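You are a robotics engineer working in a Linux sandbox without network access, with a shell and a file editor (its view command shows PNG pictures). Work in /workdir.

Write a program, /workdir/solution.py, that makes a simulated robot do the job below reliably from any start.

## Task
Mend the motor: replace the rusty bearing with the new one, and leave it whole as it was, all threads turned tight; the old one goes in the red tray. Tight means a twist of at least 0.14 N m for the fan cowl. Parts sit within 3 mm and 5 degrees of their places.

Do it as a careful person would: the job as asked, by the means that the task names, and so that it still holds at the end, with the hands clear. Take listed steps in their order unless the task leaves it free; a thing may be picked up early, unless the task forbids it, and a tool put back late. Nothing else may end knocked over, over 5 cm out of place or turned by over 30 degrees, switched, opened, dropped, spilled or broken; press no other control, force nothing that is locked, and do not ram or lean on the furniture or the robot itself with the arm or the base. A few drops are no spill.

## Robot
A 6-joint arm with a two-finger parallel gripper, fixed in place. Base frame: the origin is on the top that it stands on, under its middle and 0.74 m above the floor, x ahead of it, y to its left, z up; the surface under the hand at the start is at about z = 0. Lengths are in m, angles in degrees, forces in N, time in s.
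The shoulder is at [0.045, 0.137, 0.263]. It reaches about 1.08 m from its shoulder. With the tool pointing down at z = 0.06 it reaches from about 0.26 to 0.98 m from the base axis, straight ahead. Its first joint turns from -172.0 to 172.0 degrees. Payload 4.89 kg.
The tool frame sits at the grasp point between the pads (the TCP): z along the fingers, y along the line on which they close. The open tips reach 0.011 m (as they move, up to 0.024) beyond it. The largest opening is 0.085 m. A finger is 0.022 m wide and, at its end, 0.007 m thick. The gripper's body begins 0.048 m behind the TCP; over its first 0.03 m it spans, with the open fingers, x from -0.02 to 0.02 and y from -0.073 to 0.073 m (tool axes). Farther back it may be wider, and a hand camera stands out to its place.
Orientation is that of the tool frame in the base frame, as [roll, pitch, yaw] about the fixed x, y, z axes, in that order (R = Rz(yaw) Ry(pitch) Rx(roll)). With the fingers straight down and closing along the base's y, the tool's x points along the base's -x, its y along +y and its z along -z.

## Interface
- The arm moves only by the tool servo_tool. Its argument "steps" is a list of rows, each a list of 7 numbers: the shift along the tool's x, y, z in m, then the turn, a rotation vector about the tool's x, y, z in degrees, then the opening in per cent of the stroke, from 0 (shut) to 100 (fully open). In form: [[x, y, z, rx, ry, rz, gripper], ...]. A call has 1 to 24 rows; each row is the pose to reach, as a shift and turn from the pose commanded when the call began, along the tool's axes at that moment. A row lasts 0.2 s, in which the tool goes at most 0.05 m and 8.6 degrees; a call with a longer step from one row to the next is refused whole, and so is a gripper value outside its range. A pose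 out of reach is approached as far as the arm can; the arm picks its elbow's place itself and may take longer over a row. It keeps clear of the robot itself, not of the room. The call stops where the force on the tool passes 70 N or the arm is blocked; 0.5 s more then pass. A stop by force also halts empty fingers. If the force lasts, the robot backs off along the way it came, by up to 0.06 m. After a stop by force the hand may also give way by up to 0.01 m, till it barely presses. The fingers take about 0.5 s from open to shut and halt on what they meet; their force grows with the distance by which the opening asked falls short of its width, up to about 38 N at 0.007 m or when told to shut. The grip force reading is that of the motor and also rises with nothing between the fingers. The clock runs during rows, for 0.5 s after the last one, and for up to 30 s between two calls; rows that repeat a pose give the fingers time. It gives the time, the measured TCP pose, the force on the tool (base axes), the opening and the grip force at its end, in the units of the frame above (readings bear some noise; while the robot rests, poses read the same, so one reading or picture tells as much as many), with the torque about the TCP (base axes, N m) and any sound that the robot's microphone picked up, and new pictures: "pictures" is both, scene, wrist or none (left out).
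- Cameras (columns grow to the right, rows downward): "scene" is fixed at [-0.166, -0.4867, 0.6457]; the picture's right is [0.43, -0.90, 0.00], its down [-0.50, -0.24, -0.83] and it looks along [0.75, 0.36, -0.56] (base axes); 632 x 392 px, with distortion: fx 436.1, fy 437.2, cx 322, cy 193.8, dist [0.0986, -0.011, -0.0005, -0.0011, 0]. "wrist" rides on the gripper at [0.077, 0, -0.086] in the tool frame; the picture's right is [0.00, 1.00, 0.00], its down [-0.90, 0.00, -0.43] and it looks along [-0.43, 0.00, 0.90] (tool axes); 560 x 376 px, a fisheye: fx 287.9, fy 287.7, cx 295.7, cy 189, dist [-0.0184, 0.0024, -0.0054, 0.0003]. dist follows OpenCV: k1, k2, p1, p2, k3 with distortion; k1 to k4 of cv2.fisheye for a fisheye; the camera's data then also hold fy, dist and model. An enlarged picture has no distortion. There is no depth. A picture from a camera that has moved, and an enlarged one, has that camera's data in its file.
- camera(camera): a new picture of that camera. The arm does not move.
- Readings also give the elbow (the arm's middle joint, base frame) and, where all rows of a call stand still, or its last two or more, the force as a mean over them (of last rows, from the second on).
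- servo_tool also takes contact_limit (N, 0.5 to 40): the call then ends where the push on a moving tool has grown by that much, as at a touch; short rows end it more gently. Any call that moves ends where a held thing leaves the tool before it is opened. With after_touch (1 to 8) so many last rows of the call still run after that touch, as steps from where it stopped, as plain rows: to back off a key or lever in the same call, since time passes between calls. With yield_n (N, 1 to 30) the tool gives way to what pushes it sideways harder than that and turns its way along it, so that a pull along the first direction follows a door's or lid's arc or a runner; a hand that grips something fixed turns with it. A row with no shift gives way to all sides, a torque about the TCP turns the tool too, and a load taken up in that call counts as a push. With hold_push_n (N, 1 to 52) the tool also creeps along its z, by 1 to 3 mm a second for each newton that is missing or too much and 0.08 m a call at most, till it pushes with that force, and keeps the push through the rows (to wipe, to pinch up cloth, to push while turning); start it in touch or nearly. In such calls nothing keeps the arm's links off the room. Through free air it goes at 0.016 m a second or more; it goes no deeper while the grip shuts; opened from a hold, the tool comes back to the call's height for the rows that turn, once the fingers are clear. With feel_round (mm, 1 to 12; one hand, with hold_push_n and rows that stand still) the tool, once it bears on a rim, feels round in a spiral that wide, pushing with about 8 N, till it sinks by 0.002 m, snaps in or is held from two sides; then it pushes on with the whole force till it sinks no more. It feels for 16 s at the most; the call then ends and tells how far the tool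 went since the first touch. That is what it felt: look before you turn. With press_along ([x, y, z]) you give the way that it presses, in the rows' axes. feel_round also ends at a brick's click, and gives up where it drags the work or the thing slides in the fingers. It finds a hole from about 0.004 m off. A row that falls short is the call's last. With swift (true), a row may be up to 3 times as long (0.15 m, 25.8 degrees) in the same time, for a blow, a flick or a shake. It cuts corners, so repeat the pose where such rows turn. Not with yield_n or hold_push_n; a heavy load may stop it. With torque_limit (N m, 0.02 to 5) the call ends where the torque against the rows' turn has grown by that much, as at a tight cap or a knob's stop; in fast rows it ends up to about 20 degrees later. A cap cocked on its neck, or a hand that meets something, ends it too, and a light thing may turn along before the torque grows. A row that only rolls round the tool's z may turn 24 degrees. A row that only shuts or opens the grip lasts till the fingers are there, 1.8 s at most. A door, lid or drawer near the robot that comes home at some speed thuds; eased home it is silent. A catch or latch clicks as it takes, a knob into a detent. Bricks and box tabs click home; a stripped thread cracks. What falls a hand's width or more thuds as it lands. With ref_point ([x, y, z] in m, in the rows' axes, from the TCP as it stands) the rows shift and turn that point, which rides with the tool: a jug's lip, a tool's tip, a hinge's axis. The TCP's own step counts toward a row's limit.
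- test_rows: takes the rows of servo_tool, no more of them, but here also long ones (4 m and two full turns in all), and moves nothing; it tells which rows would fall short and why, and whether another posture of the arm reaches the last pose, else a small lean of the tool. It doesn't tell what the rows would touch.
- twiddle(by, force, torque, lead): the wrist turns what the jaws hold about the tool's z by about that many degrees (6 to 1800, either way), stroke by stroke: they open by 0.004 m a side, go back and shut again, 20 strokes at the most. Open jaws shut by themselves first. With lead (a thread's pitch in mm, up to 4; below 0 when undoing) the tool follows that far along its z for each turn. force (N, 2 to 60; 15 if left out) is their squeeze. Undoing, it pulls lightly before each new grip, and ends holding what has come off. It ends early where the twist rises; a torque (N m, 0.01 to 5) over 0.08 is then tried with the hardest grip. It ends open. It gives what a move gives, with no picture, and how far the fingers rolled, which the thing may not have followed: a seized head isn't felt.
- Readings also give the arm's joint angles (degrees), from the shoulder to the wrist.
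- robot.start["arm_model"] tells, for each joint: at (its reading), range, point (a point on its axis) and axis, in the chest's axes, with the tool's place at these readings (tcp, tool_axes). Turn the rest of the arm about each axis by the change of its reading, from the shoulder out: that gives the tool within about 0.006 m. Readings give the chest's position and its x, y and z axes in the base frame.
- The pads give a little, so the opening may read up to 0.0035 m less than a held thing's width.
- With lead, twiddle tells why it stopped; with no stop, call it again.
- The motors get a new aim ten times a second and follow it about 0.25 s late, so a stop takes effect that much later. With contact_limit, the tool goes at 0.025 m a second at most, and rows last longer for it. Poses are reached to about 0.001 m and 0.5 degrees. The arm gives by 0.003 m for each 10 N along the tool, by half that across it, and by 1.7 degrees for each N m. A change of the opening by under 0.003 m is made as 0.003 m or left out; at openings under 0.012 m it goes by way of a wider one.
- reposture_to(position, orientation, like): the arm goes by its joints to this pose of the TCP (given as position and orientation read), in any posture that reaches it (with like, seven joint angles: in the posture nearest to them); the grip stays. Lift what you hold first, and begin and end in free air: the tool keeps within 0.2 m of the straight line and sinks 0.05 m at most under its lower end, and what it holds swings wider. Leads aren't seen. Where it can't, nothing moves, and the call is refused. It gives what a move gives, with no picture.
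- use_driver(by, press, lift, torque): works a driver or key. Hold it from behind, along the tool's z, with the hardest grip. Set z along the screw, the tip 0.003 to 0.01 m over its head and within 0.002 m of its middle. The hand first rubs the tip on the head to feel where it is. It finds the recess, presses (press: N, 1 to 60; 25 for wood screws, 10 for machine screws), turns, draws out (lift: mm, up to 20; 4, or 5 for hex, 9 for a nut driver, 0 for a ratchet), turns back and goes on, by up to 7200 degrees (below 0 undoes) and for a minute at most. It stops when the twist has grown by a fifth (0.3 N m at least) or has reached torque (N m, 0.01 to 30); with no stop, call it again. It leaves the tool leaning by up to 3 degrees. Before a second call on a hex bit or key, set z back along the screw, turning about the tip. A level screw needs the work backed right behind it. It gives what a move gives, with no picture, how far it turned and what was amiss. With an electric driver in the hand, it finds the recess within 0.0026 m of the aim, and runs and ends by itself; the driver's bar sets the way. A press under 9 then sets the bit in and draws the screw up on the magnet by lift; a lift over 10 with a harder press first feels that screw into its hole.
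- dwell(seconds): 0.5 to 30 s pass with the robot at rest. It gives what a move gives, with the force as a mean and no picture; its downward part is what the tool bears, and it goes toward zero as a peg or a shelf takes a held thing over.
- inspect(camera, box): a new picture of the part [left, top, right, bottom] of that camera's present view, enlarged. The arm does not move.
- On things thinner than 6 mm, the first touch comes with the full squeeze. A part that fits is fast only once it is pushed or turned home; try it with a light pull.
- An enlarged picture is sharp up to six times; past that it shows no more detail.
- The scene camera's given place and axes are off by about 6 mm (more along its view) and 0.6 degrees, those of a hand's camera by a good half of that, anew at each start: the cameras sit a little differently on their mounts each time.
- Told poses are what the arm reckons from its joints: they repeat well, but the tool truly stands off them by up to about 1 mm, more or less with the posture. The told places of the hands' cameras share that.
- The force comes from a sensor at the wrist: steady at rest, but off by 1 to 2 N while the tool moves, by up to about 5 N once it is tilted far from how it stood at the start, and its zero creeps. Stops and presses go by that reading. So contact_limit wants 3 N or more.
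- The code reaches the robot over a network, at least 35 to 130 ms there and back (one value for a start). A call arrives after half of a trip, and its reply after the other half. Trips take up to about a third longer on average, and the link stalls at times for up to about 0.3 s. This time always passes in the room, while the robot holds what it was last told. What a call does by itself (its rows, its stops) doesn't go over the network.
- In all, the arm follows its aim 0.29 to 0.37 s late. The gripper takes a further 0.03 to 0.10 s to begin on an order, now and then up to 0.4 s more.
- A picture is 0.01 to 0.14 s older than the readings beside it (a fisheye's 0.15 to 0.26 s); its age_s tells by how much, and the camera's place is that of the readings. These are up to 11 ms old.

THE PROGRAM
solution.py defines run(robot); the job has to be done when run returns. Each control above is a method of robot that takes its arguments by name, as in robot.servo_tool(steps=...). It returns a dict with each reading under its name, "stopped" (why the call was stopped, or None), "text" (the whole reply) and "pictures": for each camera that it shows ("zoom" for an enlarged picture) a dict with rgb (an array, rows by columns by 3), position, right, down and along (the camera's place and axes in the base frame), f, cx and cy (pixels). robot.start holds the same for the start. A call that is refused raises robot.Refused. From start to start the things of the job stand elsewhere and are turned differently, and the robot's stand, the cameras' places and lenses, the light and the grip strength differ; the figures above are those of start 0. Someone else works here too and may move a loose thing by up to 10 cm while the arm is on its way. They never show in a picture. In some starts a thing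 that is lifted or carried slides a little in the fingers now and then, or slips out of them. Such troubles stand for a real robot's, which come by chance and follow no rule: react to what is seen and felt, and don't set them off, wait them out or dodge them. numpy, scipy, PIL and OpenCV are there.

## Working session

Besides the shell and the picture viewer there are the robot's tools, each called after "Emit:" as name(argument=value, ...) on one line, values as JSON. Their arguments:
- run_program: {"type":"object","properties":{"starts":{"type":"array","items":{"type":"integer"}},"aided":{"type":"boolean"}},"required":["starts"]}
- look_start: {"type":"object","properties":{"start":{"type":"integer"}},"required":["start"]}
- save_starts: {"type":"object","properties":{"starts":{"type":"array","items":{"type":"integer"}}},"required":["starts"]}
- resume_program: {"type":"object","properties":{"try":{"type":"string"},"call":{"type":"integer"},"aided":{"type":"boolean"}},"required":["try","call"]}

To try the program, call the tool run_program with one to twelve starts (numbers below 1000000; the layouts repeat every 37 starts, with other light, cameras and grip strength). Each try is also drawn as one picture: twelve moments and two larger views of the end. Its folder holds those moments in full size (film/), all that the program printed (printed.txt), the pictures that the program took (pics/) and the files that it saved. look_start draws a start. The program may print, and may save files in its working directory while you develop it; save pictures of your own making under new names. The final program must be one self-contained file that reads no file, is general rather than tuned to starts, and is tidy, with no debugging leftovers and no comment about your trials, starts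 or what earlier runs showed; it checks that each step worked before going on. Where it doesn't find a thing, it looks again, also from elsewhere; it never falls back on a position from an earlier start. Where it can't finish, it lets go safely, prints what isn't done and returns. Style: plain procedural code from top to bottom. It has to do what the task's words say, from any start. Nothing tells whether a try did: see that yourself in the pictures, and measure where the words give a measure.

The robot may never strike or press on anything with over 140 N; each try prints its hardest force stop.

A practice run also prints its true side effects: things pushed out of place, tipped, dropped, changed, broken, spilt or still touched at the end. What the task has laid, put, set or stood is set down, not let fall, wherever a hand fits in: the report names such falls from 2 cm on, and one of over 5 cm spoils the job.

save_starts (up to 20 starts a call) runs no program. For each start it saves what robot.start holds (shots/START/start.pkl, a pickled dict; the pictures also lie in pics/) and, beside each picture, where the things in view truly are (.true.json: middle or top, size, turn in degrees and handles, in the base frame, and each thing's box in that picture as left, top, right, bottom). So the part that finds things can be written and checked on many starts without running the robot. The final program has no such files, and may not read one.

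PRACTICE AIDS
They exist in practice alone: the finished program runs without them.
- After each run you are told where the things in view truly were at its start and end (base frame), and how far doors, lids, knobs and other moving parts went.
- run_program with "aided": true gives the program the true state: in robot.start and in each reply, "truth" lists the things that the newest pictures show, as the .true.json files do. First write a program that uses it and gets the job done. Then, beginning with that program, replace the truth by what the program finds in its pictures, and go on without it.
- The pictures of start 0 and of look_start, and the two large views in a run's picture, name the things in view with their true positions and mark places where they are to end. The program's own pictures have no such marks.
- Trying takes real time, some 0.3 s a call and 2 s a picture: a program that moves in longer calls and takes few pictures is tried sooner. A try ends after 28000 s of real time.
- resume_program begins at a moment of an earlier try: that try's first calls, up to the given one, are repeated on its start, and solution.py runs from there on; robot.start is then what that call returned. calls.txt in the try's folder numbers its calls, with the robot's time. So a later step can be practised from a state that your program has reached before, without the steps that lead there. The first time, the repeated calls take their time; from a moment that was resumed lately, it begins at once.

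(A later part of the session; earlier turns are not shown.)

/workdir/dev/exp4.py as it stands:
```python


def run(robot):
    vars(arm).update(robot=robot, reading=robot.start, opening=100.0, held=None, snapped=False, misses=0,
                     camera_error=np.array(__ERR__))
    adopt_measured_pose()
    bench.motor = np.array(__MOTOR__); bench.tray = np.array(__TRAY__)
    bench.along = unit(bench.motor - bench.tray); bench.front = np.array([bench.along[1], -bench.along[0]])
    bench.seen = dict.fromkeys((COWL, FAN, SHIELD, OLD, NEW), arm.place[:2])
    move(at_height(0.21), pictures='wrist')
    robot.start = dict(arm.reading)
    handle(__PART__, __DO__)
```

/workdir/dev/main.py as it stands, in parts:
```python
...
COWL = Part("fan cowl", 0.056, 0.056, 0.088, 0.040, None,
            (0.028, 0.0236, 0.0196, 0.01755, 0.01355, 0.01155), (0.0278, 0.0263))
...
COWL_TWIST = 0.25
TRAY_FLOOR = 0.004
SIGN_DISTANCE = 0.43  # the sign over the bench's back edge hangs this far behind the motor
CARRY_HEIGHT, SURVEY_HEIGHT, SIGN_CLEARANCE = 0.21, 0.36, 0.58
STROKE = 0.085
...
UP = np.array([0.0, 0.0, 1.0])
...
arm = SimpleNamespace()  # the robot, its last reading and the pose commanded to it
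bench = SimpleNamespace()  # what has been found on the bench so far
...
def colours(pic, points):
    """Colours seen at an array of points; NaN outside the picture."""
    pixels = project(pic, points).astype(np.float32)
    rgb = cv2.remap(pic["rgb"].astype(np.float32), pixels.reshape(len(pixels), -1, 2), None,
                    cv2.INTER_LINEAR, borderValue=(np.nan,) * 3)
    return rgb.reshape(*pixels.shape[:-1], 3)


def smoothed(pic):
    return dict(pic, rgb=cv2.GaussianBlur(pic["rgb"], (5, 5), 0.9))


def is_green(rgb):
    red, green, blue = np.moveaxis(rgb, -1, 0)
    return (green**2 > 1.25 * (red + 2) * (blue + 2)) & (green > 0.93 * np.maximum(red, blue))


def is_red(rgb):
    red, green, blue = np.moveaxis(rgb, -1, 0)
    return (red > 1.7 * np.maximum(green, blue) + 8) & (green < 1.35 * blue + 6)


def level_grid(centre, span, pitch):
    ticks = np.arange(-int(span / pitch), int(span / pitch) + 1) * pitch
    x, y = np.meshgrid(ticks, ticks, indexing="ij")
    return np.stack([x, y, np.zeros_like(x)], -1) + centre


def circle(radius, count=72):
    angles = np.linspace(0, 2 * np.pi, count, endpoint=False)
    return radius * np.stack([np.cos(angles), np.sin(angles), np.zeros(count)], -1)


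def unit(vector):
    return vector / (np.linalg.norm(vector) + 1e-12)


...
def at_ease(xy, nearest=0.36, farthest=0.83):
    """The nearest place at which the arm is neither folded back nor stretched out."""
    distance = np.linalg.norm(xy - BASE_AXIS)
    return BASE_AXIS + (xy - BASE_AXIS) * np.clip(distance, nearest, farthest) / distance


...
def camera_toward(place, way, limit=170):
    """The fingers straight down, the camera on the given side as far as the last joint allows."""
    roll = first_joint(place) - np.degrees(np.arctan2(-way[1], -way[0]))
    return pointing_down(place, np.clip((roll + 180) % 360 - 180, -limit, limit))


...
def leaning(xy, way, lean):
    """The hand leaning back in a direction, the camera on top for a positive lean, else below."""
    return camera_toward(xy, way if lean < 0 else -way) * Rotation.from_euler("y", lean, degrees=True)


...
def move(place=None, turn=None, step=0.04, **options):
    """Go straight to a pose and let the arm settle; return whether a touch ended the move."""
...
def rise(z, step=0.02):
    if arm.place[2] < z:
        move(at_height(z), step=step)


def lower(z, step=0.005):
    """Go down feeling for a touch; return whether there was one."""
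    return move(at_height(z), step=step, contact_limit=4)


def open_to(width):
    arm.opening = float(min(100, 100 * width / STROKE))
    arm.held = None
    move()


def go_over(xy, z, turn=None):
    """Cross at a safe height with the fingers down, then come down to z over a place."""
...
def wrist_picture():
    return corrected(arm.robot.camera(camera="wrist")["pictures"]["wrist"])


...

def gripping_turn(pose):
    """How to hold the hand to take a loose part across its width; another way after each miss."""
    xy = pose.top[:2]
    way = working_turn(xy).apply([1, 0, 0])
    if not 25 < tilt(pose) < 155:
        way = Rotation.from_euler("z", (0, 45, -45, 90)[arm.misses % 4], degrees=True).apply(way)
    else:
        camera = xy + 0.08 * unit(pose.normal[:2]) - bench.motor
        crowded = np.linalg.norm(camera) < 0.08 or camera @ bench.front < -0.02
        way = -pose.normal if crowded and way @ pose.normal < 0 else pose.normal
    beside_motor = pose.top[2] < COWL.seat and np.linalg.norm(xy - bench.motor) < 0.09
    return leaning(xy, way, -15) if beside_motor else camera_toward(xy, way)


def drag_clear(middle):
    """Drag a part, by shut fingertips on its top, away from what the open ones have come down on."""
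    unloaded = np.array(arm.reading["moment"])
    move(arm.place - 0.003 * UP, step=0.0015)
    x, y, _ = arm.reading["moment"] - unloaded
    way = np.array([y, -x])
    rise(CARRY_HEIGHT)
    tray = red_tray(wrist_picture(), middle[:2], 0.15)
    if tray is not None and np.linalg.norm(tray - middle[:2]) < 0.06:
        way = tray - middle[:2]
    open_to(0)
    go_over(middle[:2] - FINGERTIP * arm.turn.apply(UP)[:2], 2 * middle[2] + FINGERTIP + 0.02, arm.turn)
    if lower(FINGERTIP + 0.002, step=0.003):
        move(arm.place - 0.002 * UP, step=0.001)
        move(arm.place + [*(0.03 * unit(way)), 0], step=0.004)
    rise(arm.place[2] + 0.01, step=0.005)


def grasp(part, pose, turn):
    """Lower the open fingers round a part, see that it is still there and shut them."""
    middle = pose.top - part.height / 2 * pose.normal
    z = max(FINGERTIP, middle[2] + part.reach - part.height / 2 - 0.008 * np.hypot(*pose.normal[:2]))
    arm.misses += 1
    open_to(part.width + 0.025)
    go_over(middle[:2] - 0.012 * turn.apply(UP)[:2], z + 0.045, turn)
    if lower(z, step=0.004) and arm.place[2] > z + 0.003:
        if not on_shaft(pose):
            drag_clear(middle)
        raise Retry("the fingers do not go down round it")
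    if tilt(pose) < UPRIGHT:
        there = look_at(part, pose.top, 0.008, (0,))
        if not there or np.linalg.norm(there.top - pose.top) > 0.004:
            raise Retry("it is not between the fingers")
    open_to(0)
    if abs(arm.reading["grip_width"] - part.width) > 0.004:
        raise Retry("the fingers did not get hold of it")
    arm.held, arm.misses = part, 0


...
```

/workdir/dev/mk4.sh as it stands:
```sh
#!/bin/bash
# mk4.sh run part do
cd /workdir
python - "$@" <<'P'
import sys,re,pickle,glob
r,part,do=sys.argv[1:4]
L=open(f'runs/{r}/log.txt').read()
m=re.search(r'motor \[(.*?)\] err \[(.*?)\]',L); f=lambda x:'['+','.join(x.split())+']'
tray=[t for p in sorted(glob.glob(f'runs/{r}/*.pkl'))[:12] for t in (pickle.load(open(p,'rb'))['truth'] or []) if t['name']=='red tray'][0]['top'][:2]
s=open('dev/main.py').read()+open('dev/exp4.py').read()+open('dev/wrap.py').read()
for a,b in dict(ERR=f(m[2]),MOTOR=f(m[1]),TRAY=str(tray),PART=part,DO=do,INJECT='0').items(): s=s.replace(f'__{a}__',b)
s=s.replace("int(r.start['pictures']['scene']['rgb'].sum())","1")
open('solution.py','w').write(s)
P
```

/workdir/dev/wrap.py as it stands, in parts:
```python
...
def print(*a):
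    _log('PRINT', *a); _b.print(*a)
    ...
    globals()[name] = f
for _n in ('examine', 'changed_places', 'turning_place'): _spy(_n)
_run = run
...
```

Emit:
resume_program(try="019_start6", call=126, aided=true)

```text
start 6: the program crashed; ended at 346 s after 20 calls; force stops 1, the hardest at 75 N; side effects: none; picture: runs/021_start6/film.png
truly, at the start (base frame, m): new bearing middle [0.407, -0.625, 0.009], turned -58.0 degrees; motor fan middle [0.343, -0.435, 0.129], turned -45.0 degrees; fan cowl middle [0.343, -0.435, 0.116], turned -45.0 degrees; red tray top [0.156, -0.283, 0.004], turned -45.0 degrees; red tray middle [0.156, -0.283, 0.015], turned -45.0 degrees; white spares tray middle [0.407, -0.625, 0.007], turned -58.0 degrees; leaflet middle [0.537, -0.251, 0.133], turned -46.0 degrees
truly, at the end (base frame, m): new bearing middle [0.407, -0.625, 0.009], turned -58.0 degrees; rear end shield middle [0.156, -0.567, 0.012], turned -45.0 degrees; motor fan middle [0.268, -0.659, 0.007], turned -45.0 degrees; fan cowl middle [0.112, -0.472, 0.028], turned -47.0 degrees; rusty bearing middle [0.103, -0.274, 0.009], turned 175.0 degrees; red tray top [0.155, -0.282, 0.004], turned -45.0 degrees; red tray middle [0.155, -0.282, 0.015], turned -45.0 degrees; leaflet middle [0.537, -0.251, 0.133], turned -46.0 degrees
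Traceback (most recent call last):
  File "solution.py", line 1031, in run
    try: _run(_Robot(robot))
         ~~~~^^^^^^^^^^^^^^^
  File "solution.py", line 971, in run
    handle(OLD, scrap)
    ~~~~~~^^^^^^^^^^^^
  File "solution.py", line 918, in handle
    take(part)
    ~~~~^^^^^^
  File "solution.py", line 797, in take
    grasp(part, pose, gripping_turn(pose))
    ~~~~~^^^^^^^^^^^^^^^^^^^^^^^^^^^^^^^^^
  File "solution.py", line 726, in grasp
    drag_clear(middle)
    ~~~~~~~~~~^^^^^^^^
  File "solution.py", line 712, in drag_clear
    move(arm.place - 0.002 * UP, step=0.001)
    ~~~~^^^^^^^^^^^^^^^^^^^^^^^^^^^^^^^^^^^^
  File "solution.py", line 369, in move
    raise Unfinished("the arm has run into something")
<run_path>.Unfinished: the arm has run into something
```

```bash
cd /workdir; cat runs/021_start6/log.txt | cut -c1-330 | head -40; ls runs/021_start6 runs/021_start6/film
```

```text
1  t=310.5 p=[0.1551, -0.282, 0.2096] o=[179.9, 0.2, -128.4] F=[0.5, -0.2, 0.1] Mz=0.01 w=0.0848 j6=-149.7 
      true new bearing [0.407, -0.625, 0.009] tilt 0
      true rear end shield [0.156, -0.567, 0.012] tilt 0
      true motor fan [0.268, -0.659, 0.007] tilt 0
      true fan cowl [0.112, -0.472, 0.028] tilt 0
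      true rusty bearing [0.102, -0.279, 0.009] tilt 0
      true red tray [0.155, -0.284, 0.015] tilt 0
      true leaflet [0.537, -0.251, 0.133] tilt 0
2 take>open_to t=311.8 p=[0.1551, -0.282, 0.2096] o=[179.9, 0.2, -128.4] F=[0.4, -0.2, -0.1] Mz=-0.01 w=0.0848 j6=-149.7 
3 search_bench>viewpoints>go_over t=313.3 p=[0.1753, -0.3418, 0.2092] o=[179.9, 0.2, -129.0] F=[0.2, -0.2, 0.0] Mz=0.01 w=0.0848 j6=-144.2 
      true white spares tray [0.407, -0.625, 0.007] tilt 0
4 search_bench>look_around>wrist_picture camera
5 look_at>look_at>close_up inspect
      face rusty bearing [ 0.1019 -0.28    0.013 ] share 0.8 tilt 0.8 OK
6 search_bench>look_around>go_over t=315.3 p=[0.1021, -0.2802, 0.2091] o=[-180.0, -0.1, -139.6] F=[0.1, -0.6, -0.2] Mz=0.0 w=0.0848 j6=-150.1 
7 search_bench>look_around>go_over t=321.9 p=[0.1017, -0.2801, 0.0724] o=[-180.0, -0.1, -139.6] F=[0.3, -0.2, 0.0] Mz=0.02 w=0.0848 j6=-150.1 
8 look_at>look_at>close_up inspect
      face rusty bearing [ 0.1026 -0.2788  0.0126] share 0.76 tilt 0.8 OK
9 take>grasp>open_to t=323.4 p=[0.1017, -0.28, 0.0723] o=[-180.0, -0.1, -139.6] F=[0.4, 0.0, 0.4] Mz=0.01 w=0.0548 j6=-150.1 
10 take>grasp>go_over t=324.7 p=[0.1028, -0.2789, 0.0723] o=[-180.0, -0.1, -139.6] F=[0.1, -0.2, 0.1] Mz=0.01 w=0.0548 j6=-150.0 
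11 take>grasp>go_over t=326.0 p=[0.1028, -0.2792, 0.0707] o=[-180.0, -0.1, -139.6] F=[0.0, 0.1, 0.5] Mz=0.01 w=0.0548 j6=-150.0 
12 take>grasp>lower t=328.1 p=[0.1025, -0.2792, 0.0498] o=[179.9, -0.1, -139.6] F=[0.6, -1.5, 2.0] Mz=0.01 w=0.0548 j6=-149.9 stopped in row 8: the force on the tool changed by as much as was asked; the commanded pose now lies on the row's line, as far alo
13 take>grasp>drag_clear t=329.6 p=[0.1023, -0.2784, 0.0488] o=[179.5, 0.0, -139.6] F=[0.2, 1.1, 9.3] Mz=-0.03 w=0.0559 j6=-149.7 
14 grasp>drag_clear>rise t=332.5 p=[0.1027, -0.2788, 0.2102] o=[-180.0, -0.1, -139.6] F=[0.4, -0.3, -0.6] Mz=0.0 w=0.0548 j6=-150.1 
15 grasp>drag_clear>wrist_picture camera
16 grasp>drag_clear>open_to t=334.2 p=[0.1027, -0.2788, 0.2101] o=[-180.0, -0.1, -139.6] F=[0.5, -0.1, -0.3] Mz=0.01 w=0.0 j6=-150.1 
17 grasp>drag_clear>go_over t=335.6 p=[0.1027, -0.2788, 0.2101] o=[-180.0, -0.1, -139.6] F=[0.8, -0.3, -0.4] Mz=-0.01 w=0.0 j6=-150.1 
18 grasp>drag_clear>go_over t=342.6 p=[0.1026, -0.279, 0.0604] o=[-180.0, -0.1, -139.6] F=[0.1, -0.4, 0.4] Mz=0.04 w=0.0 j6=-150.1 
19 grasp>drag_clear>lower t=345.3 p=[0.1028, -0.2789, 0.0368] o=[180.0, 0.0, -139.5] F=[0.4, -4.5, 6.0] Mz=0.01 w=0.0 j6=-150.1 stopped in row 10: the force on the tool changed by as much as was asked; the commanded pose now lies on the row's line, as far al
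      true rusty bearing [0.103, -0.276, 0.008] tilt 0
      true red tray [0.155, -0.282, 0.015] tilt 0
20 take>grasp>drag_clear t=345.9 p=[0.1028, -0.279, 0.037] o=[180.0, 0.0, -139.5] F=[0.4, -0.1, 0.4] Mz=0.03 w=0.0 j6=-150.1 stops so far: 1, the hardest at 75 N | stopped in row 1: the force on the tool passed its limit at 75 N (the readings are from after the stop); the commanded pose is now
      true rusty bearing [0.103, -0.274, 0.009] tilt 0
Traceback (most recent call last):
  File "solution.py", line 1031, in run
    try: _run(_Robot(robot))
         ~~~~^^^^^^^^^^^^^^^
  File "solution.py", line 971, in run
    handle(OLD, scrap)
    ~~~~~~^^^^^^^^^^^^
runs/021_start6:
004.pkl
005.pkl
008.pkl
015.pkl
calls.txt
film
film.png
log.txt
pics
printed.txt
solution.py

runs/021_start6/film:
00_0s.png
01_18s.png
02_32s.png
03_58s.png
04_80s.png
05_146s.png
06_173s.png
07_193s.png
08_234s.png
09_276s.png
10_309s.png
11_346s.png
```

View /workdir/runs/021_start6/film.png

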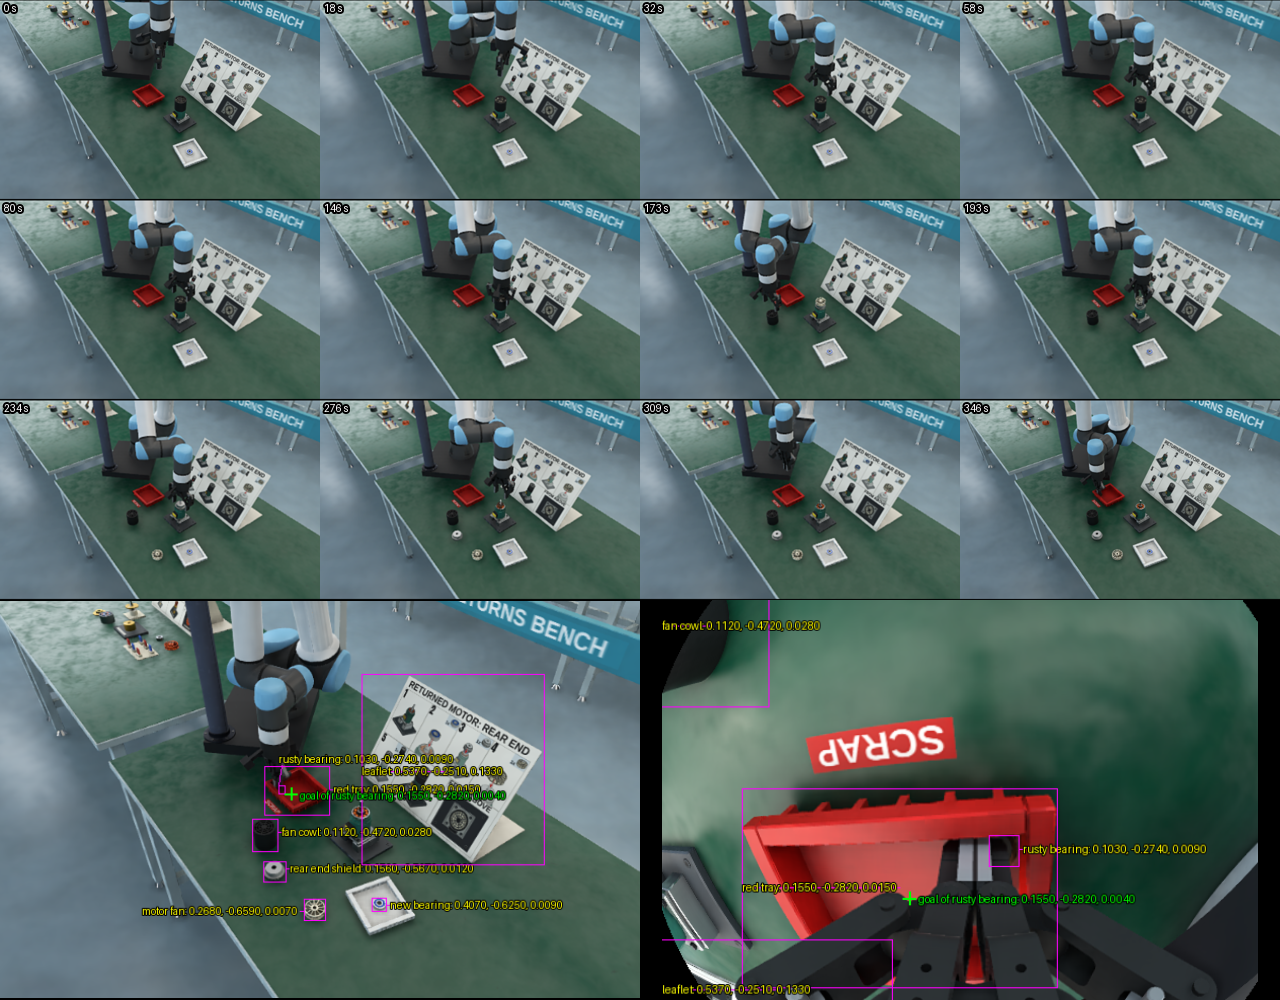

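```bash
cd /workdir; tail -5 runs/021_start6/calls.txt; cat > solution.py <<'E'
import numpy as np
from scipy.spatial.transform import Rotation as R
def show(tag, r):
    t=[(x['name'][:4],x['centre'],x['tilt']) for x in r.get('truth') or [] if ('rusty' in x['name'] or 'red' in x['name']) and 'centre' in x]
    print(tag, r['position'], r['wrist_force'], r['grip_width'], (r['stopped'] or '')[:50], t)
def run(robot):
    T=R.from_euler('xyz',robot.start['orientation'],degrees=True)
    def go(d,n,g,**k):
        v=T.inv().apply(d); r=robot.servo_tool(steps=[[*(v*min(1,(i+1)/n)).tolist(),0,0,0,g] for i in range(n+2)],**k); return r
    way=np.array([0.053,-0.005,0]); way/=np.linalg.norm(way)
    g=100*0.014/0.085
    show('open',go(0.004*way,1,g))
    show('down',go([0,0,-0.034],12,g,contact_limit=4))
    show('press',go([0,0,-0.002],2,g))
    for k in range(3): show('drag',go(0.01*way,3,g))
    show('up',go([0,0,0.03],4,g))
E
```

```text
142 334.2 s servo_tool
143 335.6 s servo_tool
144 342.6 s servo_tool
145 345.3 s servo_tool
146 345.9 s servo_tool
```

Emit:
resume_program(try="021_start6", call=144, aided=true)

```text
start 6: the program ran to its end; ended at 355 s after 7 calls; force stops 1, the hardest at 71 N; side effects: none; picture: runs/022_start6/film.png
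truly, at the start (base frame, m): new bearing middle [0.407, -0.625, 0.009], turned -58.0 degrees; motor fan middle [0.343, -0.435, 0.129], turned -45.0 degrees; fan cowl middle [0.343, -0.435, 0.116], turned -45.0 degrees; red tray top [0.156, -0.283, 0.004], turned -45.0 degrees; red tray middle [0.156, -0.283, 0.015], turned -45.0 degrees; white spares tray middle [0.407, -0.625, 0.007], turned -58.0 degrees; leaflet middle [0.537, -0.251, 0.133], turned -46.0 degrees
truly, at the end (base frame, m): new bearing middle [0.407, -0.625, 0.009], turned -58.0 degrees; rear end shield middle [0.156, -0.567, 0.012], turned -45.0 degrees; motor fan middle [0.268, -0.659, 0.007], turned -45.0 degrees; fan cowl middle [0.112, -0.472, 0.028], turned -47.0 degrees; rusty bearing middle [0.105, -0.273, 0.009], turned 174.0 degrees; red tray top [0.156, -0.282, 0.004], turned -45.0 degrees; red tray middle [0.156, -0.282, 0.015], turned -45.0 degrees; leaflet middle [0.537, -0.251, 0.133], turned -46.0 degrees; white spares tray middle [0.407, -0.625, 0.007], turned -58.0 degrees
open [0.1067, -0.2795, 0.0605] [0.2, 0.1, 0.0] 0.0139  [('rust', [0.102, -0.279, 0.009], 0), ('red ', [0.155, -0.284, 0.015], 0)]
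down [0.1064, -0.2795, 0.0371] [-0.2, -0.7, 0.6] 0.0139 stopped in row 10: the force on the tool changed b [('rust', [0.103, -0.276, 0.008], 0), ('red ', [0.155, -0.282, 0.015], 0)]
press [0.1064, -0.2806, 0.0374] [0.0, -0.8, -0.2] 0.0139 stopped in row 4: the force on the tool passed its [('rust', [0.104, -0.273, 0.009], 0), ('red ', [0.156, -0.282, 0.015], 0)]
drag [0.1162, -0.2808, 0.0373] [0.1, -0.8, 0.0] 0.0139  [('rust', [0.105, -0.273, 0.009], 0), ('red ', [0.156, -0.282, 0.015], 0)]
drag [0.1262, -0.2823, 0.0374] [-0.2, -0.3, 0.1] 0.0139  [('rust', [0.105, -0.273, 0.009], 0), ('red ', [0.156, -0.282, 0.015], 0)]
drag [0.1364, -0.2828, 0.0374] [0.3, -0.3, 0.0] 0.0139  [('rust', [0.105, -0.273, 0.009], 0), ('red ', [0.156, -0.282, 0.015], 0)]
up [0.1365, -0.2829, 0.0672] [0.4, -0.6, -0.4] 0.0139  [('rust', [0.105, -0.273, 0.009], 0), ('red ', [0.156, -0.282, 0.015], 0)]
```

```bash
cd /workdir; cat > solution.py <<'E'
import numpy as np
from scipy.spatial.transform import Rotation as R
def show(tag, r):
    t=[(x['name'][:4],x['centre'],x['tilt']) for x in r.get('truth') or [] if ('rusty' in x['name'] or 'red' in x['name']) and 'centre' in x]
    print(tag, r['position'], r['wrist_force'], r['grip_width'], (r['stopped'] or '')[:50], t)
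def run(robot):
    T=R.from_euler('xyz',robot.start['orientation'],degrees=True)
    def go(d,n,g,**k):
        v=T.inv().apply(d); r=robot.servo_tool(steps=[[*(v*min(1,(i+1)/n)).tolist(),0,0,0,g] for i in range(n+2)],**k); return r
    way=np.array([0.053,-0.005,0]); way/=np.linalg.norm(way)
    g=100*0.014/0.085
    show('open',go(0.004*way,1,g))
    show('down',go([0,0,-0.021],12,g,contact_limit=4))
    for k in range(12):
        r=go([0,0,-0.0004],2,g); show('press',r)
        if r['wrist_force'][2]>3 or r['stopped']: break
    for k in range(3): show('drag',go(0.01*way,3,g))
    show('up',go([0,0,0.03],4,g))
E
```

```text
(no output)
```

Emit:
resume_program(try="021_start6", call=144, aided=true)

```text
start 6: the program ran to its end; ended at 369 s after 16 calls; force stops 1, the hardest at 72 N; side effects: none; picture: runs/023_start6/film.png
truly, at the start (base frame, m): new bearing middle [0.407, -0.625, 0.009], turned -58.0 degrees; motor fan middle [0.343, -0.435, 0.129], turned -45.0 degrees; fan cowl middle [0.343, -0.435, 0.116], turned -45.0 degrees; red tray top [0.156, -0.283, 0.004], turned -45.0 degrees; red tray middle [0.156, -0.283, 0.015], turned -45.0 degrees; white spares tray middle [0.407, -0.625, 0.007], turned -58.0 degrees; leaflet middle [0.537, -0.251, 0.133], turned -46.0 degrees
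truly, at the end (base frame, m): new bearing middle [0.407, -0.625, 0.009], turned -58.0 degrees; rear end shield middle [0.156, -0.567, 0.012], turned -45.0 degrees; motor fan middle [0.268, -0.659, 0.007], turned -45.0 degrees; fan cowl middle [0.112, -0.472, 0.028], turned -47.0 degrees; rusty bearing middle [0.105, -0.269, 0.009], turned 173.0 degrees; red tray top [0.157, -0.28, 0.004], turned -46.0 degrees; red tray middle [0.157, -0.28, 0.015], turned -46.0 degrees; leaflet middle [0.537, -0.251, 0.133], turned -46.0 degrees; white spares tray middle [0.407, -0.625, 0.007], turned -58.0 degrees
open [0.1067, -0.2795, 0.0605] [0.2, 0.1, 0.0] 0.0139  [('rust', [0.102, -0.279, 0.009], 0), ('red ', [0.155, -0.284, 0.015], 0)]
down [0.1063, -0.2793, 0.0394] [0.5, -0.4, 0.2] 0.0139  [('rust', [0.102, -0.279, 0.009], 0), ('red ', [0.155, -0.284, 0.015], 0)]
press [0.1063, -0.2793, 0.0395] [0.0, -0.5, 0.2] 0.0139  [('rust', [0.102, -0.279, 0.009], 0), ('red ', [0.155, -0.284, 0.015], 0)]
press [0.1066, -0.2795, 0.0385] [0.0, -0.2, 0.7] 0.0139  [('rust', [0.102, -0.279, 0.009], 0), ('red ', [0.155, -0.284, 0.015], 0)]
press [0.1066, -0.2795, 0.0385] [-0.1, -0.3, 0.5] 0.0139  [('rust', [0.102, -0.279, 0.009], 0), ('red ', [0.155, -0.284, 0.015], 0)]
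press [0.1064, -0.2792, 0.0374] [0.1, -0.4, 0.6] 0.0139  [('rust', [0.102, -0.279, 0.009], 0), ('red ', [0.155, -0.284, 0.015], 0)]
press [0.1064, -0.2793, 0.0374] [0.2, -0.6, 0.6] 0.0139  [('rust', [0.102, -0.279, 0.009], 0), ('red ', [0.155, -0.284, 0.015], 0)]
press [0.1064, -0.2793, 0.0374] [0.2, -0.4, 0.2] 0.0139  [('rust', [0.102, -0.279, 0.009], 0), ('red ', [0.155, -0.284, 0.015], 0)]
press [0.1064, -0.2791, 0.0377] [0.3, 0.1, 1.5] 0.0139  [('rust', [0.103, -0.276, 0.009], 0), ('red ', [0.155, -0.284, 0.015], 0)]
press [0.1063, -0.2792, 0.0371] [-1.3, -2.0, 2.2] 0.0139  [('rust', [0.103, -0.273, 0.008], 0), ('red ', [0.155, -0.283, 0.015], 0)]
press [0.1064, -0.2795, 0.0376] [0.0, -0.8, 2.4] 0.0139  [('rust', [0.104, -0.271, 0.009], 0), ('red ', [0.156, -0.282, 0.015], 0)]
press [0.1064, -0.2793, 0.0372] [0.4, -0.9, 0.1] 0.0139 stopped in row 4: the force on the tool passed its [('rust', [0.105, -0.269, 0.008], 0), ('red ', [0.157, -0.28, 0.015], 0)]
drag [0.1161, -0.281, 0.0373] [0.1, -0.3, -0.1] 0.0139  [('rust', [0.105, -0.269, 0.008], 0), ('red ', [0.157, -0.28, 0.015], 0)]
drag [0.126, -0.2815, 0.0372] [-0.7, -0.5, 0.2] 0.0139  [('rust', [0.105, -0.269, 0.008], 0), ('red ', [0.157, -0.28, 0.015], 0)]
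drag [0.1365, -0.283, 0.0372] [0.0, -0.5, 0.0] 0.0139  [('rust', [0.105, -0.269, 0.009], 0), ('red ', [0.157, -0.28, 0.015], 0)]
up [0.1364, -0.2829, 0.067] [0.0, -0.2, -0.2] 0.0139  [('rust', [0.105, -0.269, 0.009], 0), ('red ', [0.157, -0.28, 0.015], 0)]
```

```bash
cd /workdir; cat runs/023_start6/printed.txt
```

```text
open [0.1067, -0.2795, 0.0605] [0.2, 0.1, 0.0] 0.0139  [('rust', [0.102, -0.279, 0.009], 0), ('red ', [0.155, -0.284, 0.015], 0)]
down [0.1063, -0.2793, 0.0394] [0.5, -0.4, 0.2] 0.0139  [('rust', [0.102, -0.279, 0.009], 0), ('red ', [0.155, -0.284, 0.015], 0)]
press [0.1063, -0.2793, 0.0395] [0.0, -0.5, 0.2] 0.0139  [('rust', [0.102, -0.279, 0.009], 0), ('red ', [0.155, -0.284, 0.015], 0)]
press [0.1066, -0.2795, 0.0385] [0.0, -0.2, 0.7] 0.0139  [('rust', [0.102, -0.279, 0.009], 0), ('red ', [0.155, -0.284, 0.015], 0)]
press [0.1066, -0.2795, 0.0385] [-0.1, -0.3, 0.5] 0.0139  [('rust', [0.102, -0.279, 0.009], 0), ('red ', [0.155, -0.284, 0.015], 0)]
press [0.1064, -0.2792, 0.0374] [0.1, -0.4, 0.6] 0.0139  [('rust', [0.102, -0.279, 0.009], 0), ('red ', [0.155, -0.284, 0.015], 0)]
press [0.1064, -0.2793, 0.0374] [0.2, -0.6, 0.6] 0.0139  [('rust', [0.102, -0.279, 0.009], 0), ('red ', [0.155, -0.284, 0.015], 0)]
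press [0.1064, -0.2793, 0.0374] [0.2, -0.4, 0.2] 0.0139  [('rust', [0.102, -0.279, 0.009], 0), ('red ', [0.155, -0.284, 0.015], 0)]
press [0.1064, -0.2791, 0.0377] [0.3, 0.1, 1.5] 0.0139  [('rust', [0.103, -0.276, 0.009], 0), ('red ', [0.155, -0.284, 0.015], 0)]
press [0.1063, -0.2792, 0.0371] [-1.3, -2.0, 2.2] 0.0139  [('rust', [0.103, -0.273, 0.008], 0), ('red ', [0.155, -0.283, 0.015], 0)]
press [0.1064, -0.2795, 0.0376] [0.0, -0.8, 2.4] 0.0139  [('rust', [0.104, -0.271, 0.009], 0), ('red ', [0.156, -0.282, 0.015], 0)]
press [0.1064, -0.2793, 0.0372] [0.4, -0.9, 0.1] 0.0139 stopped in row 4: the force on the tool passed its [('rust', [0.105, -0.269, 0.008], 0), ('red ', [0.157, -0.28, 0.015], 0)]
drag [0.1161, -0.281, 0.0373] [0.1, -0.3, -0.1] 0.0139  [('rust', [0.105, -0.269, 0.008], 0), ('red ', [0.157, -0.28, 0.015], 0)]
drag [0.126, -0.2815, 0.0372] [-0.7, -0.5, 0.2] 0.0139  [('rust', [0.105, -0.269, 0.008], 0), ('red ', [0.157, -0.28, 0.015], 0)]
drag [0.1365, -0.283, 0.0372] [0.0, -0.5, 0.0] 0.0139  [('rust', [0.105, -0.269, 0.009], 0), ('red ', [0.157, -0.28, 0.015], 0)]
up [0.1364, -0.2829, 0.067] [0.0, -0.2, -0.2] 0.0139  [('rust', [0.105, -0.269, 0.009], 0), ('red ', [0.157, -0.28, 0.015], 0)]
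```

```bash
cd /workdir; python - <<'E'
s=open('dev/main.py').read()
a=s.index('def drag_clear'); b=s.index('def grasp(')
s=s[:a]+'''def way_out(part, middle):
    """The direction in which the ground that a part lies on, bench or tray, goes on freely."""
    go_over(at_ease(middle[:2]), CARRY_HEIGHT)
    pic = smoothed(wrist_picture())
    near, far = (colours(pic, middle + circle(part.width / 2 + gap)) for gap in (0.005, 0.02))
    near, far = (is_green(rgb) + 2 * is_red(rgb) for rgb in (near, far))
    ground = np.bincount(near).argmax()
    if not ground and np.linalg.norm(middle[:2] - bench.motor) < 0.08:
        return unit(middle[:2] - bench.motor)
    return unit(circle(1)[far == ground, :2].sum(0) + bench.front)


def pull_clear(part, pose, middle, z):
    """Nip a hemmed-in part with the edges of the pads, from its free side, and draw it out."""
    way = way_out(part, middle)
    turn = reaching_down(middle[:2], way, pose)
    across = abs(pose.normal @ turn.apply([0, 1, 0]))
    open_to(part.width * np.sqrt(1 - across**2) + part.height * across + 0.003)
    for offset in (0.017, 0.02):
        go_over(middle[:2] + offset * abs(pose.normal[2]) * way - 0.012 * turn.apply(UP)[:2], z + 0.045, turn)
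        if not lower(z, step=0.004):
            open_to(0)
            move(arm.place + [*(0.025 * way), 0.001], step=0.005, contact_limit=8)
            return


'''+s[b:]
def rep(a,b):
    global s
    assert s.count(a)==1,(s.count(a),a); s=s.replace(a,b)
rep("drag_clear(middle)\n","pull_clear(part, pose, middle, z)\n")
rep('''    beside_motor = pose.top[2] < COWL.seat and np.linalg.norm(xy - bench.motor) < 0.09
    return leaning(xy, way, -15) if beside_motor else camera_toward(xy, way)
''','''    return reaching_down(xy, way, pose)
''')
rep('''def gripping_turn(pose):
''','''def reaching_down(xy, way, pose):
    beside_motor = pose.top[2] < COWL.seat and np.linalg.norm(xy - bench.motor) < 0.09
    return leaning(xy, way, -15) if beside_motor else camera_toward(xy, way)


def gripping_turn(pose):
''')
open('dev/main.py','w').write(s)
E
sed -i "s/for _n in ('examine', /for _n in ('way_out', 'examine', /" dev/wrap.py; dev/mk4.sh 019_start6 OLD scrap
```

```text
(no output)
```

Emit:
resume_program(try="019_start6", call=126, aided=true)

```text
start 6: the program crashed; ended at 710 s after 159 calls; force stops 0; side effects: none; picture: runs/024_start6/film.png
truly, at the start (base frame, m): new bearing middle [0.407, -0.625, 0.009], turned -58.0 degrees; motor fan middle [0.343, -0.435, 0.129], turned -45.0 degrees; fan cowl middle [0.343, -0.435, 0.116], turned -45.0 degrees; red tray top [0.156, -0.283, 0.004], turned -45.0 degrees; red tray middle [0.156, -0.283, 0.015], turned -45.0 degrees; white spares tray middle [0.407, -0.625, 0.007], turned -58.0 degrees; leaflet middle [0.537, -0.251, 0.133], turned -46.0 degrees
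truly, at the end (base frame, m): new bearing middle [0.407, -0.625, 0.009], turned -58.0 degrees; rear end shield middle [0.156, -0.567, 0.012], turned -45.0 degrees; motor fan middle [0.268, -0.659, 0.007], turned -45.0 degrees; fan cowl middle [0.112, -0.472, 0.028], turned -47.0 degrees; rusty bearing middle [0.102, -0.279, 0.009], turned 175.0 degrees; red tray top [0.155, -0.284, 0.004], turned -45.0 degrees; red tray middle [0.155, -0.284, 0.015], turned -45.0 degrees; leaflet middle [0.537, -0.251, 0.133], turned -46.0 degrees
rusty bearing: the arm does not reach that way
rusty bearing: the arm does not reach that way
rusty bearing: the arm does not reach that way
rusty bearing: the arm does not reach that way
rusty bearing: the arm does not reach that way
rusty bearing: the arm does not reach that way
rusty bearing: the arm does not reach that way
rusty bearing: the arm does not reach that way
Traceback (most recent call last):
  File "solution.py", line 1043, in run
    try: _run(_Robot(robot))
         ~~~~^^^^^^^^^^^^^^^
  File "solution.py", line 983, in run
    handle(OLD, scrap)
    ~~~~~~^^^^^^^^^^^^
  File "solution.py", line 937, in handle
    raise Unfinished(reason)
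<run_path>.Unfinished: rusty bearing: the arm does not reach that way
```

```bash
cd /workdir; cat runs/024_start6/log.txt | cut -c1-300 | sed -n 18,80p
```

```text
      face rusty bearing [ 0.1027 -0.2788  0.0124] share 0.79 tilt 0.8 OK
9 take>grasp>open_to t=323.5 p=[0.1019, -0.2804, 0.0722] o=[-179.9, -0.2, -139.7] F=[0.4, 0.0, 0.3] Mz=0.02 w=0.0548 j6=-150.0 
10 take>grasp>go_over t=324.8 p=[0.103, -0.2793, 0.0721] o=[-179.9, -0.2, -139.7] F=[0.3, -0.4, 0.2] Mz=0.01 w=0.0548 j6=-149.9 
11 take>grasp>go_over t=326.1 p=[0.103, -0.2794, 0.07] o=[-179.9, -0.2, -139.7] F=[0.1, -0.3, 0.3] Mz=0.02 w=0.0548 j6=-149.9 
12 take>grasp>lower t=328.1 p=[0.1029, -0.279, 0.05] o=[179.9, -0.1, -139.7] F=[0.5, -1.2, 2.2] Mz=0.01 w=0.0548 j6=-149.8 stopped in row 8: the force on the tool changed by as much as was asked; the commanded pose now lies on the row's line, as far alo
13 way_out>go_over>rise t=330.8 p=[0.1031, -0.2788, 0.2098] o=[-180.0, -0.2, -139.7] F=[-0.1, -0.1, -0.2] Mz=0.0 w=0.0548 j6=-149.9 
14 pull_clear>way_out>go_over t=332.3 p=[0.1144, -0.3561, 0.2097] o=[179.8, -0.1, -133.2] F=[0.1, 0.4, 0.0] Mz=0.01 w=0.0548 j6=-149.7 
15 pull_clear>way_out>wrist_picture camera
       way_out ['rusty bearing', array([ 0.1026, -0.2788,  0.0079])] -> [0.7122 0.702 ]
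16 grasp>pull_clear>open_to t=333.9 p=[0.1144, -0.3561, 0.2096] o=[179.8, -0.1, -133.2] F=[0.1, 0.1, 0.1] Mz=0.01 w=0.0329 j6=-149.7 
17 grasp>pull_clear>go_over t=339.0 p=[0.1147, -0.2707, 0.2092] o=[-180.0, 0.1, 52.3] F=[0.5, -0.3, 0.0] Mz=0.01 w=0.0329 j6=20.1 
18 grasp>pull_clear>go_over t=340.2 p=[0.1155, -0.2674, 0.2093] o=[-180.0, 0.1, 44.7] F=[0.2, 0.0, -0.4] Mz=0.0 w=0.0329 j6=27.6 
19 grasp>pull_clear>go_over t=346.8 p=[0.1151, -0.2673, 0.0731] o=[-180.0, 0.1, 44.7] F=[-0.1, -0.3, 0.2] Mz=0.02 w=0.0329 j6=27.5 
20 grasp>pull_clear>lower t=347.7 p=[0.1151, -0.2673, 0.0731] o=[-180.0, 0.1, 44.7] F=[0.4, -0.6, 0.6] Mz=0.03 w=0.0329 j6=27.5 out of reach, approached as far as the arm can: row 1 (row 1: the arm would meet the robot's body; short by 0.004 m and 0.0 degree
PRINT rusty bearing: the arm does not reach that way
21 relax t=349.0 p=[0.1151, -0.2673, 0.0731] o=[-180.0, 0.1, 44.7] F=[0.1, -0.2, 0.5] Mz=0.01 w=0.0329 j6=27.5 
22 relax>open_to t=350.5 p=[0.1151, -0.2673, 0.073] o=[-180.0, 0.1, 44.7] F=[0.2, -0.4, 0.6] Mz=0.02 w=0.048 j6=27.5 
23 relax>rise t=354.4 p=[0.115, -0.267, 0.2097] o=[-180.0, 0.1, 44.7] F=[0.5, -0.5, -0.7] Mz=0.02 w=0.048 j6=27.5 
24 take>open_to t=355.9 p=[0.115, -0.267, 0.2097] o=[-180.0, 0.1, 44.7] F=[0.2, -0.4, -0.4] Mz=0.01 w=0.0848 j6=27.5 
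25 search_bench>viewpoints>go_over t=361.0 p=[0.114, -0.3525, 0.2097] o=[179.8, 0.0, -141.1] F=[0.6, -0.4, 0.1] Mz=0.01 w=0.0848 j6=-142.2 
26 search_bench>viewpoints>go_over t=362.3 p=[0.1145, -0.3554, 0.2098] o=[179.8, 0.0, -133.3] F=[0.0, 0.3, 0.1] Mz=0.02 w=0.0848 j6=-149.8 
27 search_bench>look_around>wrist_picture camera
28 look_at>look_at>close_up inspect
      face rusty bearing [ 0.1018 -0.2795  0.0127] share 0.76 tilt 0.8 OK
29 search_bench>look_around>go_over t=364.1 p=[0.1018, -0.2797, 0.2097] o=[-179.9, 0.0, -140.0] F=[0.2, -0.8, -0.1] Mz=0.01 w=0.0848 j6=-149.8 
30 search_bench>look_around>go_over t=370.7 p=[0.1012, -0.2793, 0.0723] o=[-179.9, 0.0, -140.0] F=[0.2, -0.5, 0.8] Mz=0.03 w=0.0848 j6=-150.0 
31 look_at>look_at>close_up inspect
      face rusty bearing [ 0.1023 -0.2787  0.0124] share 0.79 tilt 0.8 OK
32 take>grasp>open_to t=372.3 p=[0.1012, -0.2793, 0.0723] o=[-179.9, 0.0, -140.0] F=[0.0, -0.2, 0.4] Mz=0.02 w=0.0548 j6=-150.0 
33 grasp>go_over>rise t=374.8 p=[0.1015, -0.279, 0.2098] o=[-179.9, 0.0, -140.0] F=[0.5, -0.4, -0.3] Mz=-0.01 w=0.0548 j6=-149.9 
34 take>grasp>go_over t=379.9 p=[0.1014, -0.279, 0.2093] o=[179.9, 0.0, 46.8] F=[0.3, -0.6, -0.2] Mz=0.02 w=0.0548 j6=23.2 
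35 take>grasp>go_over t=384.6 p=[0.102, -0.2789, 0.2095] o=[-179.9, 0.1, -94.9] F=[0.5, -0.5, -0.3] Mz=0.02 w=0.0548 j6=165.0 
36 take>grasp>go_over t=391.2 p=[0.1018, -0.2783, 0.0708] o=[-179.9, 0.1, -94.9] F=[0.4, -0.4, 0.3] Mz=0.03 w=0.0548 j6=165.0 
37 take>grasp>lower t=393.3 p=[0.1019, -0.2783, 0.0499] o=[180.0, 0.1, -94.9] F=[1.2, -0.8, 1.5] Mz=0.02 w=0.0548 j6=165.1 stopped in row 8: the force on the tool changed by as much as was asked; the commanded pose now lies on the row's line, as far alo
38 way_out>go_over>rise t=396.0 p=[0.1017, -0.2782, 0.2104] o=[-179.9, 0.1, -94.9] F=[0.4, -0.5, -0.9] Mz=0.01 w=0.0548 j6=164.9 
39 pull_clear>way_out>go_over t=401.1 p=[0.1082, -0.3199, 0.2098] o=[-180.0, -0.2, 77.6] F=[0.0, -0.2, -0.5] Mz=0.01 w=0.0548 j6=-3.5 
40 pull_clear>way_out>go_over t=406.0 p=[0.1133, -0.3561, 0.2099] o=[179.9, 0.0, -133.5] F=[0.2, 0.3, -0.4] Mz=0.01 w=0.0548 j6=-149.8 
41 pull_clear>way_out>wrist_picture camera
       way_out ['rusty bearing', array([ 0.1022, -0.2787,  0.0079])] -> [0.7122 0.702 ]
42 grasp>pull_clear>open_to t=407.6 p=[0.1133, -0.3561, 0.2098] o=[179.9, 0.0, -133.5] F=[0.3, 0.3, -0.2] Mz=0.02 w=0.0329 j6=-149.8 
43 grasp>pull_clear>go_over t=412.7 p=[0.114, -0.2704, 0.21] o=[179.9, 0.1, 52.3] F=[0.1, -0.4, -0.1] Mz=0.0 w=0.0329 j6=19.8 
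44 grasp>pull_clear>go_over t=413.9 p=[0.1144, -0.2669, 0.2097] o=[179.9, 0.1, 44.4] F=[0.5, -0.6, -0.4] Mz=0.01 w=0.0329 j6=27.5 
45 grasp>pull_clear>go_over t=420.1 p=[0.1142, -0.2667, 0.0761] o=[180.0, 0.0, 44.5] F=[0.5, -0.5, 0.0] Mz=0.01 w=0.0329 j6=27.5 out of reach, approached as far as the arm can: row 14 (row 14: the arm would meet the robot's body; short by 0.005 m and 0.0 degr
PRINT rusty bearing: the arm does not reach that way
46 relax t=421.3 p=[0.1142, -0.2666, 0.076] o=[180.0, 0.0, 44.5] F=[0.3, 0.1, 0.3] Mz=0.02 w=0.0329 j6=27.5 
47 relax>open_to t=422.8 p=[0.1142, -0.2666, 0.076] o=[180.0, 0.0, 44.5] F=[0.8, -0.5, 0.1] Mz=0.01 w=0.048 j6=27.5 
48 relax>rise t=426.7 p=[0.1145, -0.2661, 0.2096] o=[180.0, 0.0, 44.5] F=[0.3, -0.3, -0.2] Mz=0.0 w=0.048 j6=27.5 
49 take>open_to t=428.2 p=[0.1145, -0.2661, 0.2096] o=[180.0, 0.0, 44.5] F=[0.1, -0.4, -0.2] Mz=0.01 w=0.0848 j6=27.5 
50 search_bench>viewpoints>go_over t=433.3 p=[0.1139, -0.3524, 0.2094] o=[179.9, 0.0, -141.0] F=[0.3, 0.3, -0.5] Mz=0.01 w=0.0848 j6=-142.3 
51 search_bench>viewpoints>go_over t=434.6 p=[0.1134, -0.3559, 0.2094] o=[179.9, 0.0, -133.4] F=[0.7, 0.0, -0.2] Mz=0.02 w=0.0848 j6=-149.8 
52 search_bench>look_around>wrist_picture camera
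53 look_at>look_at>close_up inspect
      face rusty bearing [ 0.1012 -0.2798  0.0131] share 0.77 tilt 0.7 OK
54 search_bench>look_around>go_over t=436.4 p=[0.1015, -0.2798, 0.2096] o=[-179.9, 0.0, -139.9] F=[0.4, -0.6, 0.0] Mz=0.02 w=0.0848 j6=-150.1 
55 search_bench>look_around>go_over t=443.0 p=[0.1014, -0.2794, 0.073] o=[-179.9, 0.0, -139.9] F=[0.5, -0.4, 0.1] Mz=0.01 w=0.0848 j6=-150.1 
56 look_at>look_at>close_up inspect
      face rusty bearing [ 0.1023 -0.2788  0.0125] share 0.77 tilt 0.7 OK
57 take>grasp>open_to t=444.8 p=[0.1014, -0.2794, 0.073] o=[-179.9, 0.0, -139.9] F=[0.4, -0.5, 0.5] Mz=0.02 w=0.0548 j6=-150.1 
58 grasp>go_over>rise t=447.3 p=[0.1013, -0.2793, 0.2099] o=[-179.9, 0.0, -139.9] F=[0.5, -0.3, -0.6] Mz=0.0 w=0.0548 j6=-150.1 
59 take>grasp>go_over t=449.6 p=[0.102, -0.2786, 0.2095] o=[-179.9, 0.0, 175.4] F=[0.6, -0.4, -0.4] Mz=0.0 w=0.0548 j6=-105.3 
60 take>grasp>go_over t=456.3 p=[0.1021, -0.2786, 0.071] o=[-179.9, 0.0, 175.5] F=[1.2, -0.2, 0.3] Mz=0.02 w=0.0548 j6=-105.3 
61 take>grasp>lower t=457.8 p=[0.1022, -0.2787, 0.061] o=[-179.9, 0.0, 175.5] F=[1.0, -0.4, 0.5] Mz=0.02 w=0.0548 j6=-105.3 out of reach, approached as far as the arm can: row 4 (row 4: the arm would meet the robot's body; short by 0.006 m and 0.0 degree
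PRINT rusty bearing: the arm does not reach that way
```

```bash
cd /workdir; cat > dev/t12.py <<'E'
import sys,pickle,re,glob,numpy as np,cv2
sys.path.insert(0,'/workdir/dev'); import main; from main import *
from PIL import Image
def load(f):
    p=pickle.load(open(f,'rb')); p['position']=p['position']+Rotation.from_euler('xyz',p['ori'],degrees=True).apply(p['err']); return p
out=[]
for f,c in [('runs/024_start6/015.pkl',[0.1026,-0.2788]),('runs/019_start6/129.pkl',[0.1026,-0.2788]),('runs/019_start5/549.pkl',[0.219,-0.26])]:
    pic=smoothed(load(f)); row=[]
    for z in (0.008,0.03):
        g=level_grid([*c,z],0.1,0.0005); rgb=colours(pic,g); im=np.nan_to_num(rgb).astype(np.uint8).copy()
        m=is_red(rgb).astype(np.uint8); cs,_=cv2.findContours(m,cv2.RETR_LIST,cv2.CHAIN_APPROX_NONE); cv2.drawContours(im,cs,-1,(255,255,0),1)
        cv2.circle(im,(200,200),70,(0,255,255),1); cv2.circle(im,(200,200),30,(0,255,255),1)
        row.append(im)
    out.append(np.vstack(row))
Image.fromarray(np.hstack(out)).save('/tmp/a.png')
E
python dev/t12.py
```

```text
(no output)
```

View /tmp/a.png

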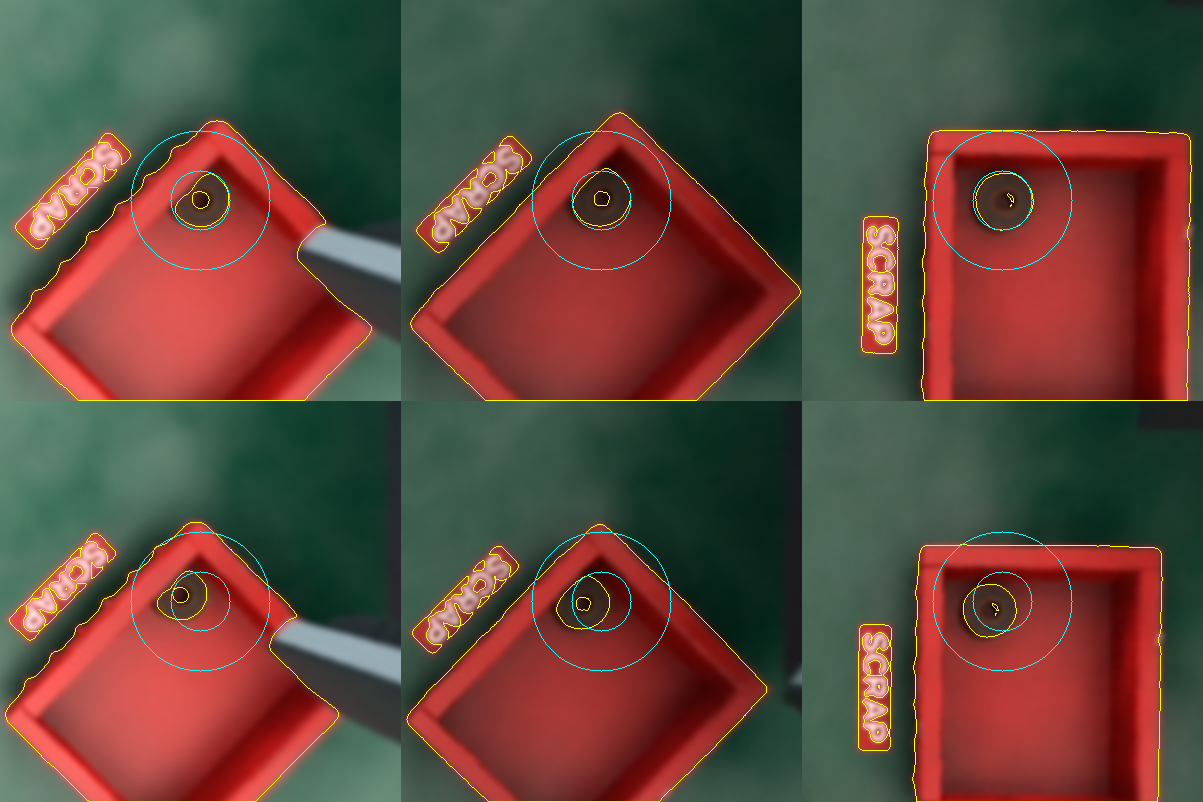

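```bash
cd /workdir; python - <<'E'
s=open('dev/main.py').read()
a=s.index('def way_out'); b=s.index('def pull_clear(')
s=s[:a]+'''def way_out(part, xy):
    """The direction in which the ground that a part lies on, bench or tray, goes on freely."""
    rise(CARRY_HEIGHT)
    open_to(STROKE)
    go_over(at_ease(xy), CARRY_HEIGHT)
    pic = smoothed(wrist_picture())

    def ground(gap, z):
        rgb = colours(pic, circle(part.width / 2 + gap) + [*xy, z])
        return np.select([is_green(rgb), is_red(rgb)], [1, 2])

    own = np.bincount(ground(0.006, 0.008)).argmax()
    if not own and np.linalg.norm(xy - bench.motor) < 0.08:
        return unit(xy - bench.motor)
    free = ground(0.03, TRAY_RIM if own == 2 else 0.012) == own
    return unit(circle(1)[free, :2].sum(0) + bench.front)


'''+s[b:]
def rep(a,b):
    global s
    assert s.count(a)==1,(s.count(a),a); s=s.replace(a,b)
rep("way = way_out(part, middle)","way = way_out(part, middle[:2])")
rep("TRAY_FLOOR = 0.004","TRAY_FLOOR, TRAY_RIM = 0.004, 0.03")
open('dev/main.py','w').write(s)
E
sed -i "s/^    handle(__PART__, __DO__)/    global TRIES; TRIES = 3\n    handle(__PART__, __DO__)/" dev/exp4.py;  dev/mk4.sh 019_start6 OLD scrap
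```

```text
(no output)
```

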